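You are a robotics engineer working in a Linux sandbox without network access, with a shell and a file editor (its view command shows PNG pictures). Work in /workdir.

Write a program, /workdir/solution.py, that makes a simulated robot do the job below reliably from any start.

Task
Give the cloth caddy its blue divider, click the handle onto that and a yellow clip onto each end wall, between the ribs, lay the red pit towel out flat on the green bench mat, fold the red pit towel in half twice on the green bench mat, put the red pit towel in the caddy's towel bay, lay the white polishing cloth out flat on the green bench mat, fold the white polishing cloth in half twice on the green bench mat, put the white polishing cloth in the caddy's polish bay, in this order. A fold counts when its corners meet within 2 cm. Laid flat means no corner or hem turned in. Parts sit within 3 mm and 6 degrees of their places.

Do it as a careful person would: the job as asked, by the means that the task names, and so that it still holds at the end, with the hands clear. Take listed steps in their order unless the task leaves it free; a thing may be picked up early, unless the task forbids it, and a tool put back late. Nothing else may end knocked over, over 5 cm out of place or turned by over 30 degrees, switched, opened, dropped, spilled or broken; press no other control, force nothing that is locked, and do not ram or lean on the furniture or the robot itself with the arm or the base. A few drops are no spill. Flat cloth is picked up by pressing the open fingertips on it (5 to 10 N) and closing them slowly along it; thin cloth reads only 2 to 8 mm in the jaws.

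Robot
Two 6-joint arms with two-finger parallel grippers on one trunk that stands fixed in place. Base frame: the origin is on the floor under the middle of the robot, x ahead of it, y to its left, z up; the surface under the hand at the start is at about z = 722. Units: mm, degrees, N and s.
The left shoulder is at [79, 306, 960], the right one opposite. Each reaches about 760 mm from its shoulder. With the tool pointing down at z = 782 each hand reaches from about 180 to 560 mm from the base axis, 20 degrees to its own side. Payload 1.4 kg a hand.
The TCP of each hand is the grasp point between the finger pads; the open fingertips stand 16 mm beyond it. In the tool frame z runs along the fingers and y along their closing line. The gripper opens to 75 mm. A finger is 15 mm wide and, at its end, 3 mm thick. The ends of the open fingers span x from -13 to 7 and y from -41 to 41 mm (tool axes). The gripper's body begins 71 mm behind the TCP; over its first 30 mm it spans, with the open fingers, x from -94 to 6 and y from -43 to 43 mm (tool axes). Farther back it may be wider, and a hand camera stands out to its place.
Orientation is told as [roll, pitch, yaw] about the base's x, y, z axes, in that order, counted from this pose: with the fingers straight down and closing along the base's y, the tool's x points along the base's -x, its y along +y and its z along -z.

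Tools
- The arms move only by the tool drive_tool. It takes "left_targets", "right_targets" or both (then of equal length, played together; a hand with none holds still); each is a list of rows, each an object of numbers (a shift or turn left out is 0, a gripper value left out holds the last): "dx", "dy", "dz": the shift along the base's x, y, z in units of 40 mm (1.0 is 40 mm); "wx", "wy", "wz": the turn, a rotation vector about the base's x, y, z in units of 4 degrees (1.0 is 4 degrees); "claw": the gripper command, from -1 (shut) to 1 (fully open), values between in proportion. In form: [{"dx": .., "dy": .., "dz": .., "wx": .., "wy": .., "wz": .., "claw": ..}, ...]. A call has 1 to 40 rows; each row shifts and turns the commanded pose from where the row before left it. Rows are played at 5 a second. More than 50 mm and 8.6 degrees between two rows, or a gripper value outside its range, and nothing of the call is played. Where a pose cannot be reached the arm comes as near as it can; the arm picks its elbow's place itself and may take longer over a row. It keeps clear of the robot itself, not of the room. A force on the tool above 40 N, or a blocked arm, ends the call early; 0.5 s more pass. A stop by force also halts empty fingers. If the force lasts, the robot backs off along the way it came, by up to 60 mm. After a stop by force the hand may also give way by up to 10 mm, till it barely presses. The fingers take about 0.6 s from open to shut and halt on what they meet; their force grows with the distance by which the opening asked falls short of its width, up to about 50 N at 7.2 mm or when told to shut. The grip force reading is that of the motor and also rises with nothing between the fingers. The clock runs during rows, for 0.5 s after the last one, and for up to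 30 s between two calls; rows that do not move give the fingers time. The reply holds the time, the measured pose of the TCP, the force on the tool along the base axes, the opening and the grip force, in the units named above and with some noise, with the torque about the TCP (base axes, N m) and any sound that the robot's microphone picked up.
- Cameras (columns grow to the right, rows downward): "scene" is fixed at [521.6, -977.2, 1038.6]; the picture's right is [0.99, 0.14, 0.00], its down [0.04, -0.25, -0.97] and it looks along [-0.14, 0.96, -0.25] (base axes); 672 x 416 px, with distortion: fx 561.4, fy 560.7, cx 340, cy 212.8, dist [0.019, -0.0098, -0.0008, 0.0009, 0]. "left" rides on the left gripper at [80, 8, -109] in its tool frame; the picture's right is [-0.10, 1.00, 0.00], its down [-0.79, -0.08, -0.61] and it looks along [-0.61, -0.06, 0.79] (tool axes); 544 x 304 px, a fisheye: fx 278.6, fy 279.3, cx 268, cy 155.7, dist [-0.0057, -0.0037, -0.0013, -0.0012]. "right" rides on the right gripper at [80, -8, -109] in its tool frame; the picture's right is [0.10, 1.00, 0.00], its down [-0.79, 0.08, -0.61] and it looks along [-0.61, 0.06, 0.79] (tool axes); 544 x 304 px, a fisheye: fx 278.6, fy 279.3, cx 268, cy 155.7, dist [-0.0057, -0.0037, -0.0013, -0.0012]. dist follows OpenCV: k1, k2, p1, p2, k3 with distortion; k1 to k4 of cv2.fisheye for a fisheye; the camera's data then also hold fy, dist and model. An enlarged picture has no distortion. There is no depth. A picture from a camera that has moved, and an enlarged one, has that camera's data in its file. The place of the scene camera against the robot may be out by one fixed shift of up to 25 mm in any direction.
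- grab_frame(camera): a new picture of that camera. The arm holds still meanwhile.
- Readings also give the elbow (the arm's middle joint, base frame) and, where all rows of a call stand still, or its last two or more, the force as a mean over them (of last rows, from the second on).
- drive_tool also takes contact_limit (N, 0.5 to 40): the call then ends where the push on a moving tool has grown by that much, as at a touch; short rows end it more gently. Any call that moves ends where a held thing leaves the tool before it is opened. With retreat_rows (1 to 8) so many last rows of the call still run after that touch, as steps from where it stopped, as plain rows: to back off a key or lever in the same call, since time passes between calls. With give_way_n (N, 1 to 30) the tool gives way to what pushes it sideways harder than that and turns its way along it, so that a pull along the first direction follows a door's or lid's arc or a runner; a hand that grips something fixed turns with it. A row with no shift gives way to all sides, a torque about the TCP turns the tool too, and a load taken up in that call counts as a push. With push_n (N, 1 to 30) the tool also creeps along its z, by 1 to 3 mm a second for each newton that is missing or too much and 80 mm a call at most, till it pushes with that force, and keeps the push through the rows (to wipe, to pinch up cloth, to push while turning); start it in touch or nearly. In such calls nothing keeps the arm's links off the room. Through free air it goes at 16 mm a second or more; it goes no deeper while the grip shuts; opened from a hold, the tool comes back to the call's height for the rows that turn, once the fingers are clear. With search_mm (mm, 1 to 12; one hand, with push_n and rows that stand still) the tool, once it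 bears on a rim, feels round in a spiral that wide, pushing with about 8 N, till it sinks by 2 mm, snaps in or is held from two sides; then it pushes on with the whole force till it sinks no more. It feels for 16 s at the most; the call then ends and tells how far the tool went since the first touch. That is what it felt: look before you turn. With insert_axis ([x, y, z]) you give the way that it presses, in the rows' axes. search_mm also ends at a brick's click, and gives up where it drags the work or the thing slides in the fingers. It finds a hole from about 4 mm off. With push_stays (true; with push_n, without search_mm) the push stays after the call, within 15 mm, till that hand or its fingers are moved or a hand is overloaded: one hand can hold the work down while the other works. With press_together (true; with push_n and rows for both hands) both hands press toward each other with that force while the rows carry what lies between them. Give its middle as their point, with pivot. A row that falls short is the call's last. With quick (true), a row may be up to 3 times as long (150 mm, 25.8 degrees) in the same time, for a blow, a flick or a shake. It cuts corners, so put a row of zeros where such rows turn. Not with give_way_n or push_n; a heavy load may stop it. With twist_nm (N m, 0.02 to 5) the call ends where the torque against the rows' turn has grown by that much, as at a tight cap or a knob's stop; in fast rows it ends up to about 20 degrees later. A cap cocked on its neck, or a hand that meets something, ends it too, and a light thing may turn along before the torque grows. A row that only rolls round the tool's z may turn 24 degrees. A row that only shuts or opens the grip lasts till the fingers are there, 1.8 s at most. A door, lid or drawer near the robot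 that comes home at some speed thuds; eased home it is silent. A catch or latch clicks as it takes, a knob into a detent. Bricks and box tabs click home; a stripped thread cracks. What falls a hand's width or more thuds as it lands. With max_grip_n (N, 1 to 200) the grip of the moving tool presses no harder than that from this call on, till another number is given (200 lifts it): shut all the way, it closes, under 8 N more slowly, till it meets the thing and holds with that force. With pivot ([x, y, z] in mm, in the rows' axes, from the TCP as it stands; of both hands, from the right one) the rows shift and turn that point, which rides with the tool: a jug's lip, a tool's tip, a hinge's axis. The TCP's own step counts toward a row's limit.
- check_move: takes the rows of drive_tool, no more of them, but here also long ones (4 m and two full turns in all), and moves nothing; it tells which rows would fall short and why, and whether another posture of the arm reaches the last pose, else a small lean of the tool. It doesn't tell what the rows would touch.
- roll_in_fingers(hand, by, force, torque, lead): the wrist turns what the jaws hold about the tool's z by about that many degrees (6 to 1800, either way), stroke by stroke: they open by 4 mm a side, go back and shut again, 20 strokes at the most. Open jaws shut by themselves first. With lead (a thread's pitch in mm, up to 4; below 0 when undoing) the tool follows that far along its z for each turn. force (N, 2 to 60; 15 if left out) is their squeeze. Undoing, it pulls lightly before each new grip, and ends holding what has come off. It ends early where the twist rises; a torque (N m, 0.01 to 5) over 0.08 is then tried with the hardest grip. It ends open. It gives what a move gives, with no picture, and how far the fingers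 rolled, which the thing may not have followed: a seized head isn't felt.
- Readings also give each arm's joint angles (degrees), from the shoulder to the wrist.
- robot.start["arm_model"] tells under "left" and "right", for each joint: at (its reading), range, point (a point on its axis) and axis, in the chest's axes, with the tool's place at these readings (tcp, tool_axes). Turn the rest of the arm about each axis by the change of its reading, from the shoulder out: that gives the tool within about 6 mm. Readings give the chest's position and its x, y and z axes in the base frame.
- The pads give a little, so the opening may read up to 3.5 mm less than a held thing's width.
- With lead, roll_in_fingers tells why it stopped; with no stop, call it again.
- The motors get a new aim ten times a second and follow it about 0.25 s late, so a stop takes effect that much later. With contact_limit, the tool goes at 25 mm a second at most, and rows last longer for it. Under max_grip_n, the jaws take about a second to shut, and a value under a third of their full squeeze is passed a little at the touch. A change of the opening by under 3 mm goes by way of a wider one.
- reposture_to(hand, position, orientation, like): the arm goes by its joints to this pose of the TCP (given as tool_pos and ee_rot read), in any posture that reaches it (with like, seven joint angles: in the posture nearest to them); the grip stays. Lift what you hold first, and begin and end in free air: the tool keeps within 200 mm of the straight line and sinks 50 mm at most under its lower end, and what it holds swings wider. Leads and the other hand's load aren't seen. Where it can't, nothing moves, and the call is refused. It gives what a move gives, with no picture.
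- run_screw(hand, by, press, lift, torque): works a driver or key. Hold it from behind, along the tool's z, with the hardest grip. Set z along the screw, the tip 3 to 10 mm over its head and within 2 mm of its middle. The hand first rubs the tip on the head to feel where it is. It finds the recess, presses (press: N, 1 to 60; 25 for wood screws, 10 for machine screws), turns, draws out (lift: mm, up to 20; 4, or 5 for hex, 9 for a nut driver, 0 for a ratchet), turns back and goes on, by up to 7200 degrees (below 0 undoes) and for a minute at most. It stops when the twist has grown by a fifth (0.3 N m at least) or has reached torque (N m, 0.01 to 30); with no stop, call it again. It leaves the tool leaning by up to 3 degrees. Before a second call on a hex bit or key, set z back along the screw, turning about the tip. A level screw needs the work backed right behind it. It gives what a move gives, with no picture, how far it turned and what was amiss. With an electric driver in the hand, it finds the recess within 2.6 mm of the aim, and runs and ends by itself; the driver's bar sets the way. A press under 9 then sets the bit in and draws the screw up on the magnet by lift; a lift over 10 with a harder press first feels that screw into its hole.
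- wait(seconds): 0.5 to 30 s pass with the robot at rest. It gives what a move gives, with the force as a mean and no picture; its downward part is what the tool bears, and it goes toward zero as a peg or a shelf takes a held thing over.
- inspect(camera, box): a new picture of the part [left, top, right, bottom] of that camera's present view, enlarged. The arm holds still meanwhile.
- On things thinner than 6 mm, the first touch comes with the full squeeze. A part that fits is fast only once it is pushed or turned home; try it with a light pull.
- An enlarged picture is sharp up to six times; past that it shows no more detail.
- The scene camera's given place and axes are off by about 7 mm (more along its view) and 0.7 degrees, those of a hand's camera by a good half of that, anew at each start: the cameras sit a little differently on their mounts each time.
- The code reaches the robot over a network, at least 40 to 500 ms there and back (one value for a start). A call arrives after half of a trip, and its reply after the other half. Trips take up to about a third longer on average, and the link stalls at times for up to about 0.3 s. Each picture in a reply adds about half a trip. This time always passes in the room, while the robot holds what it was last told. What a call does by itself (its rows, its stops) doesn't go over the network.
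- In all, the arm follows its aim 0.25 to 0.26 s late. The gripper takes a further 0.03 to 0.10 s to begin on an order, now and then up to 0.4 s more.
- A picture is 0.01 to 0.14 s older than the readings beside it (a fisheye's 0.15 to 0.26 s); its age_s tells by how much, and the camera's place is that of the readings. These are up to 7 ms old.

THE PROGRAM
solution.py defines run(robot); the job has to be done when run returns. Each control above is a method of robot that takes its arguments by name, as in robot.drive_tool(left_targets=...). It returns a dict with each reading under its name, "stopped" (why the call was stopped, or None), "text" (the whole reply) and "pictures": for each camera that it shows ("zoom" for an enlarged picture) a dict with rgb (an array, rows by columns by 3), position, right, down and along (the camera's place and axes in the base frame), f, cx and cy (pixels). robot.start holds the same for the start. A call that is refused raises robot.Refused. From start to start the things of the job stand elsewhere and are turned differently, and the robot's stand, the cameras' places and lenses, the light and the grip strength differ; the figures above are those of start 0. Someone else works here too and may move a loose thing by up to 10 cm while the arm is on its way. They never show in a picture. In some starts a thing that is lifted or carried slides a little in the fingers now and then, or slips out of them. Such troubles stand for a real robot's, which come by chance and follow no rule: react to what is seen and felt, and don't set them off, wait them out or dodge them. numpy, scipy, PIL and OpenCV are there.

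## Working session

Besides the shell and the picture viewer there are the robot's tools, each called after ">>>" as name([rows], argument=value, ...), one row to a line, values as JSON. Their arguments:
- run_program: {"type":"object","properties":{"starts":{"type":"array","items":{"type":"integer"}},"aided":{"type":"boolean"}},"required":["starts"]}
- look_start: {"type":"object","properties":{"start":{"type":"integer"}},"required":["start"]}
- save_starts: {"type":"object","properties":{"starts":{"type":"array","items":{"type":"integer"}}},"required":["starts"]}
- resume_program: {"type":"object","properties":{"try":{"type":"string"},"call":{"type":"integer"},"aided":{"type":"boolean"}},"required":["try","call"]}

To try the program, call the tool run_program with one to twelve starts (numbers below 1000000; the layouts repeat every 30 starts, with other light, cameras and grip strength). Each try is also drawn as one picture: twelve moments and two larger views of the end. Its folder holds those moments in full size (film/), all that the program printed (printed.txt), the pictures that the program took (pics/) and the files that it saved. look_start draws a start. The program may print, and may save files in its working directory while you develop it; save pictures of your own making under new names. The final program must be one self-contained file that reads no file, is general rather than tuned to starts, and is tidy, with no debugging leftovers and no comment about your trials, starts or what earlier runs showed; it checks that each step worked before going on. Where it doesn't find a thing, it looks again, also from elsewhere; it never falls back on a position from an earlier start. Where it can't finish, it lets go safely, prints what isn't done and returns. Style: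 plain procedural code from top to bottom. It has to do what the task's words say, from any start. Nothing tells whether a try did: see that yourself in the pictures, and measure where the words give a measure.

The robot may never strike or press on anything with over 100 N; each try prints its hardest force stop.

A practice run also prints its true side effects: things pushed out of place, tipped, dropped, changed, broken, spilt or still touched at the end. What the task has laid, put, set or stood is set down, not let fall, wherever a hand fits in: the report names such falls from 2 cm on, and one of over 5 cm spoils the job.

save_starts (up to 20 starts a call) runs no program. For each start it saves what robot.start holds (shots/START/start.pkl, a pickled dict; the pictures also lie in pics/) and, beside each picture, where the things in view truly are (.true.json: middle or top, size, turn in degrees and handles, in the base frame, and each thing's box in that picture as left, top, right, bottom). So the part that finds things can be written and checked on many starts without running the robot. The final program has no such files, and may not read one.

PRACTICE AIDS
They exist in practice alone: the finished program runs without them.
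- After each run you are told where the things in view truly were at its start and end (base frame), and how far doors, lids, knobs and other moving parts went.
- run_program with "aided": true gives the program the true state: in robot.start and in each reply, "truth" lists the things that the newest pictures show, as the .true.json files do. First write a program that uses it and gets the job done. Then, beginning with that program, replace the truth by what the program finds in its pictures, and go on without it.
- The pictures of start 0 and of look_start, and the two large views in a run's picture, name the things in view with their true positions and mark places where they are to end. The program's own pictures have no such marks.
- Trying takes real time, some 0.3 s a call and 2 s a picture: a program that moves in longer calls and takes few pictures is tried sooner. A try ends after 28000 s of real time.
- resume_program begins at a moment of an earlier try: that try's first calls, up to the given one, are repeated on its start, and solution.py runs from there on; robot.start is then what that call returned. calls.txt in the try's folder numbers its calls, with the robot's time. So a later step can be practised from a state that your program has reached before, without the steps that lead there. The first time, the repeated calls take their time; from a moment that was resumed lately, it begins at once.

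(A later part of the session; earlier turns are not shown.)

```bash
cd /workdir && sed -n 1,520p src/d_cloth.py
```

```text
# ---------------------------------------------------------------- seeing cloth

CELL = 1.5  # the size of a pixel in a cloth's map
PATIENCE = 2000.0  # after so many seconds no cloth is laid out anew
EAST, NORTH = np.array([1.0, 0.0, 0.0]), np.array([0.0, 1.0, 0.0])
# Layer: how high one layer lies. Shadow: the contrast at a layer's edge. Aim: how far beyond the middle each hand pinches for the
# first fold. Skew: where the bottom corners should lie from the top ones after it, since thick layers shift in the second fold.
# Bite: how far the flap of the second fold unrolls beyond the fingertips. Fold, lift: the edge pinches for that fold and for stowing.
TOWEL = {'name': 'red pit towel', 'colour': 'red', 'bay': 'towel', 'side': 260.0, 'layer': 6.0, 'springy': True, 'shadow': 0.08,
         'aim': (-5, -11), 'skew': [[-8, -7], [3, -7]], 'bite': 55,
         'fold': {'along': 56, 'depth': 56, 'rise': 8.4, 'shift': 1.3, 'force': 8},
         'lift': {'along': 32, 'depth': 56, 'rise': 16.8, 'shift': 1, 'force': 8}}
POLISHER = {'name': 'white polishing cloth', 'colour': 'white', 'bay': 'polish', 'side': 258.0, 'layer': 2.0, 'springy': False, 'shadow': 0.04,
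            'aim': (-2, -9), 'skew': [[0, -2], [2, -2]], 'bite': 49,
            'fold': {'along': 56, 'depth': 56, 'rise': 1.8, 'shift': 1, 'force': 8},
            'lift': {'along': 28, 'depth': 44, 'rise': 5.6, 'shift': 1, 'force': 8}}


def on_mat(x, y, height=0.0):
    return place(frame('mat'), [x, y, MAT_TOP + height])


def work_spot():
    """The place on the mat for the middle of an open cloth, where both hands reach it best."""
    return on_mat(np.clip(418 - frame('mat')[0][0], -24, 24), 8)


def cloth_evidence(view, cloth, grid):
    """Above zero where the line of sight to a point of a grid meets the cloth."""
    evidence = sample(tint(view, cloth['colour']), project(view, grid))
    behind = sight_crossing(view, grid, TABLE)
    evidence[local(frame('mat'), behind)[..., 0] < -MAT[0] / 2 - 28] = -1
    evidence[over_caddy(view, grid, RIM, 9) | over_caddy(view, grid, TABLE, 7)] = -1
    if cloth['colour'] == 'white':
        evidence[sample(np.float32(cover(view, place(S['holder'][0], box_corners(S['holder'][1])))), project(view, grid)) > 0] = -1
    return evidence


def map_cloth(view, cloth, centre):
    """The cloth as a view shows it from above: its outline, its area and each point's depth inside it. None if it isn't there."""
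    grid = ground(centre, 330, CELL)
    evidence = cloth_evidence(view, cloth, grid)
    wood = np.uint8((sample(tint(view, 'wood'), project(view, grid)) > 0) | (sample(tint(view, 'green'), project(view, grid)) > 0))
    wood = cv2.morphologyEx(wood, cv2.MORPH_OPEN, np.ones((7, 7)))
    if not wood.any():
        return None
    bench = cv2.fillConvexPoly(np.zeros_like(wood), cv2.convexHull(cv2.findNonZero(wood)), 1)
    mask = cv2.morphologyEx(np.uint8(evidence > 0) * bench, cv2.MORPH_OPEN, cv2.getStructuringElement(cv2.MORPH_CROSS, (3, 3)))
    contours = cv2.findContours(cv2.morphologyEx(mask, cv2.MORPH_CLOSE, np.ones((5, 5))), cv2.RETR_EXTERNAL, cv2.CHAIN_APPROX_NONE)[0]
    contour = max(contours, key=cv2.contourArea, default=None)
    if contour is None or cv2.contourArea(contour) * CELL ** 2 < 0.1 * cloth['side'] ** 2:
        return None
    mask = cv2.drawContours(np.zeros_like(mask), [contour], 0, 1, -1)
    outline = grid[contour[::-1, 0, 1], contour[::-1, 0, 0]]
    outline = (np.roll(outline, 1, 0) + 2 * outline + np.roll(outline, -1, 0)) / 4
    run = np.r_[0, np.cumsum(length(np.diff(outline, axis=0)))]
    outline = np.column_stack([np.interp(np.arange(run[-1]), run, axis) for axis in outline.T])
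    unseen = cv2.dilate(np.uint8(np.isnan(evidence)), np.ones((5, 5)))
    light = cv2.GaussianBlur(np.log(np.nan_to_num(sample(view['rgb'].sum(2), project(view, grid))) + 10), (0, 0), 0.7)
    return {'grid': grid, 'depth': cv2.distanceTransform(mask, cv2.DIST_L2, 5) * CELL, 'outline': outline, 'view': view,
            'creases': cv2.morphologyEx(light, cv2.MORPH_BLACKHAT, np.ones((7, 7))),
            'middle': grid[mask > 0].mean(0), 'open': mask.sum() * (CELL / cloth['side']) ** 2, 'whole': (unseen & mask).sum() < 12}


def depth_at(shape, points):
    cells = np.clip(((points - shape['grid'][0, 0])[..., :2] / CELL).round().astype(int), 0, len(shape['grid']) - 1)
    return shape['depth'][cells[..., 1], cells[..., 0]]


def see_cloth(cloth, near, layers=1):
    """Maps the cloth from above with the right camera, searching the bench for it if need be."""
    for centre in [near, on_mat(70, -250), on_mat(0, 0), on_mat(230, -120), on_mat(-60, -280)]:
        shape = None
        for height in (435 - 45 * layers, 420, 460):
            park('left')
            travel('right', sight_pose('right', centre, height, slant=0.13 if layers == 1 else 0.2), 75)
            stagger()
            view = look('right', BELOW)
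            loosen('mat', 0.5)
            locate(view, 7, ('mat',), 0.4)
            shape = map_cloth(view, cloth, at_height(centre, MAT_TOP + 1 + layers * cloth['layer'] / 2))
            if not shape or shape['whole'] and length((shape['middle'] - centre) * FLAT) < 110:
                break
            centre = at_height(shape['middle'], MAT_TOP)
        if shape:
            note_shape(cloth, shape)
            return shape
    raise RuntimeError(f"the {cloth['name']} was not found")


def bends(outline, reach):
    """By how much the outline turns at each point, judged over a length to either side."""
    before, after = outline - np.roll(outline, reach, 0), np.roll(outline, -reach, 0) - outline
    return wrap(bearing(after.T) - bearing(before.T))


def cloth_tips(shape):
    """The outline's points, each with how much it looks like one of the cloth's own corners, from 0 to 1."""
    outline = shape['outline']
    near, far = bends(outline, 8), bends(outline, 26)
    strength, found = near + far, []
    for index in np.argsort(-strength):
        if strength[index] < 65 or len(found) == 7:
            break
        if all(abs(wrap(index - tip['index'], len(outline))) > 24 for tip in found):
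            creases = shape['creases'][(length(shape['grid'] - outline[index]) < 50) & (shape['depth'] > 5)]
            roughness = np.sqrt(creases @ creases / (len(creases) + 1))
            odds = np.exp(0.063 * min(near[index], 85) - 0.02 * abs(far[index] - 90) - 5) / (roughness + 0.01) ** 0.65
            found.append({'index': index, 'point': outline[index], 'likeness': odds / (1 + odds),
                          'inward': unit(outline[index - 26] + outline[(index + 26) % len(outline)] - 2 * outline[index])})
    return found


def four_sides(shape, ahead=EAST):
    """The corners of the four-sided figure that best follows the outline, and how far the outline strays from it.

    Facing ahead, the corners run: far left, near left, near right, far right."""
    outline = shape['outline']
    corners = np.c_[cv2.boxPoints(cv2.minAreaRect(np.float32(outline[:, :2]))), [MAT_TOP] * 4]
    corners = corners[np.argsort(bearing((corners - corners.mean(0)).T))]
    corners = max((np.roll(corners, shift, 0) for shift in range(4)), key=lambda order: unit(order[0] - order[1]) @ ahead)
    for _ in range(3):
        ways = np.roll(corners, -1, 0) - corners
        across = np.cross(unit(ways)[:, None], outline - corners[:, None])[..., 2]
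        along = ((outline - corners[:, None]) * ways[:, None]).sum(2) / length(ways)[:, None] ** 2
        lines = []
        for side in range(4):
            points = outline[(np.abs(across).argmin(0) == side) & (np.abs(along[side] - 0.5) < 0.42), :2]
            if len(points) < 10:
                return corners, np.inf
            dx, dy, x, y = cv2.fitLine(np.float32(points), cv2.DIST_HUBER, 0, 0.01, 0.01)[:, 0]
            lines.append([dy, -dx, dx * y - dy * x])
        crossings = np.cross(np.roll(lines, 1, 0), lines).astype(float)
        if np.abs(crossings[:, 2]).min() < 0.5:
            return corners, np.inf
        corners = np.c_[crossings[:, :2] / crossings[:, 2:], [MAT_TOP] * 4]
    blunt = length((outline - corners[:, None]) * FLAT).min(1).max()
    return corners, max(np.abs(across).min(0).max(), 0.7 * blunt)


def outermost(shape, corners):
    """The points of the outline that reach farthest toward the corners of a four-sided figure."""
    outward = unit(corners - np.roll(corners, 1, 0)) + unit(corners - np.roll(corners, -1, 0))
    return shape['outline'][(shape['outline'] @ outward.T).argmax(0)]


def sides_of(corners):
    return length(np.roll(corners, -1, 0) - corners)


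def look_closer(shape, point, radius):
    """An enlarged picture of the cloth round a point, from where the right hand stands. It is taken again while it is washed out."""
    ray, lens, views = local(compose(tool('right'), S['mount']['right']), point), S['lens'], []
    half = lens['f'] * np.arctan(radius / length(ray))
    x, y = np.clip([lens['cx'], lens['cy']] + lens['f'] * np.arctan2(length(ray[:2]), ray[2]) * unit(ray[:2]), [half, 8], [543 - half, 295])
    while len(views) < 4 and (not views or views[-1][0] > 247):
        view = look('right', [int(x - half), int(y - 8), int(x + half), int(y + 8)])
        views.append((np.percentile(np.nan_to_num(sample(view['rgb'].mean(2), project(view, shape['grid'])))[shape['depth'] > 0], 70), view))
    return min(views, key=lambda taken: taken[0])[1]


def border_of(colours, inward):
    """For rows of colours that cross from the mat onto cloth, the column where the cloth begins. Inward: about how far in each one lies."""
    red, green, _ = np.median(colours[np.abs(inward - 6) < 2], 0) + np.median(colours[np.abs(inward + 6) < 2], 0)
    outside = np.where(np.abs(inward) > 7, inward < 0, colours[..., 0] * green < colours[..., 1] * red)
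    return np.cumsum(outside - 0.5, 1).argmax(1)


def top_edge(view, shape, cloth, start, end, most):
    """Follows a side of folded cloth counterclockwise. Gives points of the outline, and of the top layer's edge: the innermost clear shadow."""
    along, depths = unit(end - start), np.arange(-36, 70, 0.5)
    line = start + np.arange(6, length(end - start) - 5)[:, None] * along
    grid = line[:, None] + depths[:, None] * np.cross(UP, along)
    colours = cv2.blur(np.nan_to_num(sample(view['rgb'], project(view, grid))), (1, 5))[2::4]
    border = depths[border_of(colours, depths - depths[(depth_at(shape, grid[2::4]) > 0).argmax(1), None])]
    inset, light = depths - border[:, None], cv2.GaussianBlur(np.log(colours @ np.float32([2, 0, 1]) + 30), (7, 1), 1)
    sharp, soft = (np.roll(light, -span, 1) - np.roll(light, span, 1) for span in (3, 9))
    trough = 2 * np.roll(cv2.morphologyEx(light, cv2.MORPH_BLACKHAT, np.ones((1, 21))), 3, 1) + (inset > 6)
    steps = np.clip(np.minimum(sharp - np.maximum(soft, 0) / 3, trough) / cloth['shadow'], -0.3, 1) - inset / 300 - np.maximum(inset - most, 0) / 25
    scores = cv2.blur(cv2.dilate(np.where(inset < 2.5, 0.4 * (inset > -1.5), steps), np.ones((1, 5))), (3, 1))
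    share, curves = np.linspace(0, 1, len(border)), np.mgrid[-24:58:1.0, -24:58:1.0, -9:10:1.5].reshape(3, -1).T  # both ends and the bow
    curves = curves[(np.abs(curves[:, 0] - curves[:, 1]) < 8 + len(border)) & (np.abs(curves[:, 2]) < len(border) / 6)]
    paths = curves @ [1 - share, share, 4 * share * (1 - share)]
    totals = scores[np.arange(len(border)), (2 * (paths - depths[0])).round().astype(int)].mean(1) - np.abs(curves[:, 2]) / 250
    totals += (totals > 0.6) & ((paths - paths[totals.argmax()]).mean(1) > 6)
    return [line[2::4] + np.outer(path, np.cross(UP, along)) for path in (border, np.maximum(border, paths[totals.argmax()]))]


def hems(view, shape, cloth, ahead):
    """The top and the bottom hem of cloth folded once, each as its right and its left corner. Ahead: from the fold to the hems.

    Where the top half hides the bottom hem, that is placed by the length of cloth left for it."""
    corners = four_sides(shape, ahead)[0] + 1.5 * cloth['layer'] * UP
    pose = (corners[0] + corners[3]) / 2, yaw(bearing(corners[0] - corners[3]) - 90)
    border, reaches, margins = local(pose, shape['outline']), [], []
    excess = np.maximum(np.ptp(border[:, :2], axis=0) * [2, 1] - cloth['side'], 0)
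    outline, edge = local(pose, top_edge(view, shape, cloth, corners[3], corners[0], excess[0] + 16))
    ends = np.percentile(border[border[:, 0] > -70, 1], [2, 98])
    for y in ends + [20, -20]:
        near = np.argsort(np.abs(edge[:, 1] - y))[:5]
        reaches.append(np.median(edge[near, 0]))
        shown, width = np.median((outline - edge)[near, 0]), reaches[-1] - border[np.abs(border[:, 1] - y) < 8, 0].min()
        margins.append(shown if shown > 2 else min(0, cloth['side'] - cloth['layer'] - 2 * width))
    sides = [local(pose, top_edge(view, shape, cloth, corners[side], corners[side + 1], excess[1] + 6))[..., 1] for side in (0, 2)]
    shown = sum(np.median((outer - inner)[part]) for (outer, inner), part in zip(sides, (slice(4, 14), slice(-14, -4))))
    slip = 0.16 * (margins[0] - margins[1]) + np.clip(shown, -excess[1] - 1, excess[1] + 1)
    top = np.c_[reaches, ends - [min(slip, 0), max(slip, 0)], [0, 0]]
    return place(pose, top), place(pose, top + np.c_[margins, [slip, slip], [0, 0]])


def loose_corners(view, shape, cloth, way):
    """Of cloth folded twice: the top layer's corner, and the two points beside it where the layers below reach farthest."""
    corners = four_sides(shape, way)[0] + (3 * cloth['layer'] + 4) * UP
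    pose = corners[3], yaw(bearing(way))
    side = local(pose, top_edge(view, shape, cloth, corners[3] + 85 * unit(corners[2] - corners[3]), corners[3] + 10 * unit(corners[2] - corners[3]), 30))
    end = local(pose, top_edge(view, shape, cloth, corners[3], corners[3] + 50 * unit(corners[0] - corners[3]), 40))
    top = np.zeros(3)
    for _ in range(3):
        top[0] = np.interp(top[1] + 4, end[1, :, 1], end[1, :, 0])
        top[1] = np.interp(top[0] - 4, side[1, :, 0], side[1, :, 1])
    outline = local(pose, shape['outline'])
    outline = outline[(outline[:, 0] > top[0] - 6) & (outline[:, 1] < top[1] + 30)]
    return place(pose, [top, *outline[(outline @ np.array([[1, -0.4, 0], [0.4, -1, 0]]).T).argmax(0)]] if len(outline) else [top] * 3)


def edge_crosses(view, cloth, point):
    """Whether the sharp edge of a layer shows on the cloth round a point."""
    colours = np.nan_to_num(sample(view['rgb'], project(view, ground(point, 30, 0.5))))
    light = cv2.GaussianBlur(np.log(colours @ np.float32([2, 0, 1]) + 30), (0, 0), 1)
    sharp, soft = (cv2.morphologyEx(light, cv2.MORPH_GRADIENT, np.ones((span, span))) for span in (4, 13))
    return np.percentile(sharp - soft / 3, 99) > 2.2 * cloth['shadow']


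# ---------------------------------------------------------------- holding cloth

def obstacles():
    return caddy_walls() + fitted_parts() + [S['holder']]


def strain(hand, pose, shape, boxes):
    """A cost that grows as a pose nears the arm's limits, the robot's trunk or a thing on the bench. Also gives the arm's balls."""
    balls, points = balls_at(hand, pose), place(pose, shape)
    room = clearance(points, boxes) if points[:, 2].min() < TABLE + 90 else 99
    return max(0, 3 - reserve(hand, pose)) ** 2 + max(0, 14 - trunk_room(balls)) ** 2 + 4 * max(0, 7 - room) ** 2, balls


def crowding(left, right):
    return (np.maximum(0, 26 - arms_apart(left, right)) ** 3).sum(axis=(-1, -2)) ** (2 / 3) / 3


def upper_hand(hand, gap):
    points = hand_points(hand, gap)
    return points[points[:, 2] < 2][::2]


def touches(hand, inner, outer):
    """The ways to set the open fingertips down on two points, each with its cost."""
    gap, found = length(outer - inner) - 3, []
    shape, boxes = upper_hand(hand, gap), obstacles()
    for side in (1, -1):
        across = side * unit(outer - inner)
        down = unit(across * across[2] - UP)
        for tilt in (0, 12, 22, 30, 36, 40, 44, 48, 52, -12, -24):
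            rotation = turn(-tilt * across) @ np.column_stack([np.cross(across, down), across, down])
            pose = (inner + outer) / 2 - rotation @ TIP, rotation
            if reserve(hand, pose) > -6:
                cost, balls = strain(hand, pose, shape, boxes)
                if cost < 90:
                    found.append({'hand': hand, 'inner': inner, 'outer': outer, 'side': side, 'pose': pose, 'gap': gap,
                                  'cost': cost / 20 + max(tilt, -2 * tilt) / 30, 'balls': balls + (inner - outer) * [0.6, 0.6, 0]})
    return found


def best_pair(lefts, rights):
    """The cheapest pinch for each hand such that the arms stay apart, and their cost."""
    if not lefts or not rights:
        return np.inf, None
    lefts, rights = (sorted(found, key=lambda pinch: pinch['cost'])[:70] for found in (lefts, rights))
    balls, costs = np.array([pinch['balls'] for pinch in rights]), np.array([pinch['cost'] for pinch in rights])
    gaps = np.array([arms_apart(pinch['balls'], balls).min(axis=(1, 2)) for pinch in lefts])
    costs = np.where(gaps > 12, (np.maximum(0, 45 - gaps) / 14) ** 2 + costs + [[pinch['cost']] for pinch in lefts], np.inf)
    left, right = np.unravel_index(costs.argmin(), costs.shape)
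    return costs.min(), [lefts[left], rights[right]] if costs.min() < np.inf else None


def roomy(ends, gap=24, now=True):
    """Poses with the fingertips at the given points, turned from the given rotations as far as makes room. Also gives the strain left."""
    poses = {hand: leaning(hand, *ends[hand]) for hand in ends}
    shapes, boxes = {hand: upper_hand(hand, max(gap, S['claw'][hand])) for hand in ends}, obstacles()
    states = {hand: strain(hand, poses[hand], shapes[hand], boxes) if hand in ends else (0, balls_at(hand, goal(hand) if now else parking(hand))) for hand in SIDE}
    cost = states['left'][0] + states['right'][0] + crowding(states['left'][1], states['right'][1])
    for _ in range(30):
        best = cost - 2, None, None
        for hand in ends if cost > 4 else ():
            for axis in np.r_[np.eye(3), -np.eye(3)]:
                pose = pivoted(poses[hand], ends[hand][0], 4 * axis)
                trial = dict(states, **{hand: strain(hand, pose, shapes[hand], boxes)})
                total = trial['left'][0] + trial['right'][0] + crowding(trial['left'][1], trial['right'][1])
                if total < best[0]:
                    best = total, dict(poses, **{hand: pose}), trial
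        if not best[1]:
            break
        cost, poses, states = best
    return poses, cost


def carry_cloth(ends, step=35, claw=None, push=None):
    """Queues straight moves of the fingertips to points; each hand takes up the given rotation as nearly as it can."""
    last, _ = roomy(ends)
    count = max(rows_needed(hand, last[hand], step) for hand in ends)
    longest = max(len(queue) for queue in S['queue'].values())
    for hand in ends:
        pause(hand, longest - len(S['queue'][hand]))
    for rest in range(count, 0, -1):
        poses = last if rest == 1 else roomy({hand: (((rest - 1) * place(goal(hand), TIP) + ends[hand][0]) / rest,
                                                     pose_at(hand, ((rest - 1) * S['goal'][hand] + joints_for(hand, last[hand])) / rest)[1]) for hand in ends})[0]
        for hand, pose in poses.items():
            plan(hand, pose, None if claw is None else S['claw'][hand] + (claw - S['claw'][hand]) / rest, rows=1,
                 push=None if push is None else S['push'][hand] + (push - S['push'][hand]) / rest)


def shift_hands(hands, shift, step=35, **options):
    carry_cloth({hand: (place(goal(hand), TIP) + shift, goal(hand)[1]) for hand in hands}, step, **options)


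def has_cloth(hand):
    return 1.3 < opening(hand) < 30 and S['reply'][hand + '_grasp_force'] > 4


def approach(pinches):
    """Brings the open hands over their pinches, and a hand that has none out of the way. Tells whether they got there."""
    poses = {pinch['hand']: pinch['pose'] for pinch in pinches}
    apart = {hand: pivoted(raised(pose, 105), arm_base(hand), 7 * SIDE[hand] * (len(poses) - 1) * UP) for hand, pose in poses.items()}
    ends = {hand: (place(pose, TIP), pose[1]) for hand, pose in apart.items()}
    above = roomy(ends)[0] if len(ends) == 2 else {hand: leaning(hand, *end) for hand, end in ends.items()}
    for pinch in pinches:
        travel(pinch['hand'], above[pinch['hand']], pinch['gap'])
    for hand in SIDE.keys() - poses.keys():
        park(hand)
    stagger()
    for height, step in ((66, 30), (26, 22), (12, 8)):
        carry_cloth({hand: (place(pose, TIP) + height * UP, pose[1]) for hand, pose in poses.items()}, step)
    plan_together({hand: raised(pose, 10) for hand, pose in poses.items()})
    return play()


def press_on(pinches, exact):
    """Queues setting the fingertips down on the cloth, from just over their places."""
    for pinch in pinches:
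        hand, pose = pinch['hand'], pinch['pose']
        if exact:
            hover(hand, pose, 9)
            line_up(hand, pose, tolerance=1.1)
        else:
            plan(hand, shifted(pose, 0.6 * (place(pose, TIP) - tips(hand)).clip(-6, 6) * FLAT), rows=2)
    for pinch in pinches:
        hand, level = pinch['hand'], place(pinch['pose'], TIP)[2]
        if exact:
            dip(hand, tips(hand)[2] - level, 2)
        plan(hand, raised(goal(hand), 0.6 * (MAT_TOP - level)), rows=2, push=-pinch.get('force', 6) * UP)


def pinch_up(pinches, exact=False):
    """Presses the open fingertips on the cloth, closes them along it and lifts a little. Tells whether every hand has cloth."""
    todo = pinches if approach(pinches) else []
    for again in range(2) if todo else ():
        if again:
            todo = [dict(pinch, force=9, pose=shifted(pinch['pose'], 5 * pinch['inward'])) for pinch in todo]
            for pinch in todo:
                plan(pinch['hand'], claw=min(75, pinch['gap'] + 14), rows=2)
                plan(pinch['hand'], raised(pinch['pose'], 22), rows=2)
            play()
        press_on(todo, exact)
        for pinch in todo:
            hand = pinch['hand']
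            plan(hand, shifted(goal(hand), pinch['shift'] * (pinch['inner'] - pinch['outer']) * FLAT / 2), 0, rows=int(3 + todo[0]['gap'] / 8))
            pause(hand, 2)
        play()
        note_pinch('shut', todo)
        for pinch in todo:
            relax(pinch['hand'])
            plan(pinch['hand'], raised(goal(pinch['hand']), 16), rows=2)
        play()
        note_pinch('lifted', todo)
        todo = [pinch for pinch in pinches if not has_cloth(pinch['hand'])]
        if not todo:
            return True
    drop_cloth([pinch['hand'] for pinch in pinches])
    return False


def drop_cloth(hands, gap=26, away=np.zeros(3)):
    """Opens hands that hold cloth close over the bench, brushes the pinched-up ridge over along a way, and lifts them."""
    for hand in hands:
        plan(hand, claw=max(gap, opening(hand) + 14 * has_cloth(hand)), rows=2)
        pause(hand, 1)
    shift_hands(hands, 0.7 * away, 10)
    shift_hands(hands, 0.3 * away + 14 * UP, 12)
    for _ in range(3):
        shift_hands(hands, 50 * UP, 26, claw=max(gap, 44))
        if play():
            break


def put_back(hands):
    """Lowers whatever cloth hangs from the hands onto the mat and lets go."""
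    middle = np.mean([tips(hand) for hand in hands], 0)
    holding = np.mean([tips(hand) for hand in hands if has_cloth(hand)] or [middle], 0)
    shift_hands(hands, at_height(work_spot() + [-40, 0, 0], max(middle[2], MAT_TOP + 200)) - (middle + holding) / 2, 25)
    play()
    shift_hands(hands, (MAT_TOP + 45 - min(tips(hand)[2] for hand in hands)) * UP, 25)
    play()
    drop_cloth(hands, 40)


def carried(hands):
    """Runs the queued carrying. If it is cut short, sets the cloth down on the mat and tells so."""
    if play():
        return True
    put_back(hands)
    return False


def upright(rotation):
    """The rotation with its lean taken out."""
    return turn(unit(np.cross(rotation[:, 2], -UP)) * np.degrees(np.arccos(np.clip(-rotation[2, 2], -1, 1)))) @ rotation


def lay(ends, way, drop, drag):
    """Lays cloth that hangs by a drop down along a way, so that the fingertips end as given (point, rotation)."""
    for back, height, step in ((drop + drag, drop + 30, 35), (drop + drag, drop + 16, 5), (drop + drag - 60, drop - 22, 22), (30, 42, 26), (0, 0, 16)):
        carry_cloth({hand: (at_height(point - way * back, max(MAT_TOP + height, point[2])), rotation) for hand, (point, rotation) in ends.items()}, step)
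    return carried(list(ends))


def smooth_out(pinch, way, level, force, share):
    """Undoes a pinch that has been brought just over its place: the fingers open along the cloth while the hand goes on by a share of that."""
    hand, gap = pinch['hand'], min(75, pinch['gap'] + 6)
    note_held('placed', [pinch])
    carry_cloth({hand: (at_height(place(goal(hand), TIP), level), goal(hand)[1])}, 7, push=-force * UP)
    out = goal(hand)[1][:, 1] * pinch['side'] * FLAT
    shift_hands([hand], (out - 2 * min(0, out @ way) * way) * share * gap, 5, claw=gap)
    shift_hands([hand], 5 * UP, push=np.zeros(3))
    drop_cloth([hand], gap)


# ---------------------------------------------------------------- laying cloth out flat

def pinch_point(shape, target, across, margin):
    """The point nearest to a target at which both open fingertips stand on the cloth, or None."""
    points = ground(at_height(target, MAT_TOP), 39 + length(across), CELL).reshape(-1, 3)
    points = points[np.minimum(depth_at(shape, points + across), depth_at(shape, points - across)) >= margin]
    return points[length(points - target).argmin()] if len(points) else None


def tip_pinches(hand, shape, tip, margin=7):
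    """The ways for a hand to pinch up a tip of the cloth. The jaws close along a hem: a pinch along the diagonal kinks a corner."""
    found = []
    for angle in range(-75, 91, 15):
        across = yaw(angle) @ tip['inward'] * 23
        point = pinch_point(shape, tip['point'], across, margin)
        for pinch in [] if point is None else touches(hand, point + across, point - across):
            found.append(dict(pinch, tip=tip['point'], inward=tip['inward'], shift=min(1, 1.4 * np.cos(np.radians(angle))),
                              cost=pinch['cost'] + (length(point - tip['point']) - 5) / 15 + max(0, 30 - abs(angle)) / 8))
    return found


def cheapest(cloth, pinches):
    if not pinches:
        raise RuntimeError(f"the {cloth['name']} lies out of reach")
    return min(pinches, key=lambda pinch: pinch['cost'])


def pull_in(cloth, shape):
    """Draws the cloth's nearest corner onto the mat, where the left hand reaches it."""
    pinch = cheapest(cloth, [dict(pinch, cost=pinch['cost'] - 5 * tip['likeness'] - pinch['shift'] + length(tip['point'] - on_mat(0, 400)) / 25)
                             for tip in cloth_tips(shape) for pinch in tip_pinches('right', shape, tip)])
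    target = on_mat(np.clip(local(frame('mat'), pinch['inner'])[0] / 2 - 65, -80, 50), 20, 14)
    way = unit((target - pinch['inner']) * FLAT)
    rotation = yaw(np.clip(wrap(bearing(way) - bearing(-pinch['inward'])), -60, 60)) @ upright(pinch['pose'][1])
    if pinch_up([pinch]):
        shift_hands(['right'], 25 * UP + 25 * way)
        carry_cloth({'right': (target - 30 * way + 15 * UP, rotation)}, 30)
        carry_cloth({'right': (target, rotation)}, 16)
        if carried(['right']):
            smooth_out(pinch, way, MAT_TOP + 3, 2, 0.5)


def drag_out(cloth, shape, corner=None):
    """Lifts the cloth by one tip with the right hand and trails it out across the mat. A corner hangs lowest and lands first.

    Given a corner of folded cloth, it pinches well inside of that, where only the top layer comes up."""
    tips_seen = cloth_tips(shape) if corner is None else sorted(cloth_tips(shape), key=lambda tip: length(tip['point'] - corner))[:1]
    pinch = cheapest(cloth, [dict(pinch, cost=pinch['cost'] - 4 * tip['likeness'] - pinch['shift'] - length(tip['point'] - shape['middle']) / 25)
                             for tip in tips_seen for pinch in tip_pinches('right', shape, tip, 7 if corner is None else 22)])
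    if corner is not None:
        pinch.update(pose=raised(pinch['pose'], cloth['layer'] / shape['open']), force=3.5)
    if not pinch_up([pinch]):
        return
    way = frame('mat')[1] @ yaw(-38)[:, 0]
    rotation = yaw(wrap(bearing(way) - bearing(pinch['inward']), 180)) @ upright(pinch['pose'][1])
    carry_cloth({'right': (at_height((pinch['tip'] + shape['middle']) / 2, MAT_TOP + 290), upright(pinch['pose'][1]))})
    if lay({'right': (work_spot() + 175 * way + 18 * UP, rotation)}, way, 1.41 * cloth['side'] - 50, 10):
        drop_cloth(['right'], 36, 22 * way)


def hem_merit(cloth, shape, tips_seen, first, second):
    """How likely two tips are to be the ends of one hem, and how clean and long that is."""
    count, apart = len(shape['outline']), length(first['point'] - second['point'])
    arc, share = wrap(second['index'] - first['index'], count), apart / cloth['side']
    between = sum(tip['likeness'] for tip in tips_seen if 0 < wrap(tip['index'] - first['index'], count) / arc < 1)
    corners = first['likeness'] * second['likeness'] + 0.25 * max(first['likeness'], second['likeness'])
    return corners * np.interp(share, [0.3, 0.9, 0.99, 1.05, 1.2, 1.5], [0.25, 0.75, 1, 1, 0.1, 0.05]) / (between + min(abs(arc) / apart, 2))


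def choose_corners(cloth, shape):
    """The pinches on the two tips that are likeliest to be the ends of one hem, or None."""
    tips_seen = cloth_tips(shape)
    note_tips(cloth, tips_seen)
    pairs = [(hem_merit(cloth, shape, tips_seen, left, right), left, right) for left in tips_seen for right in tips_seen
```

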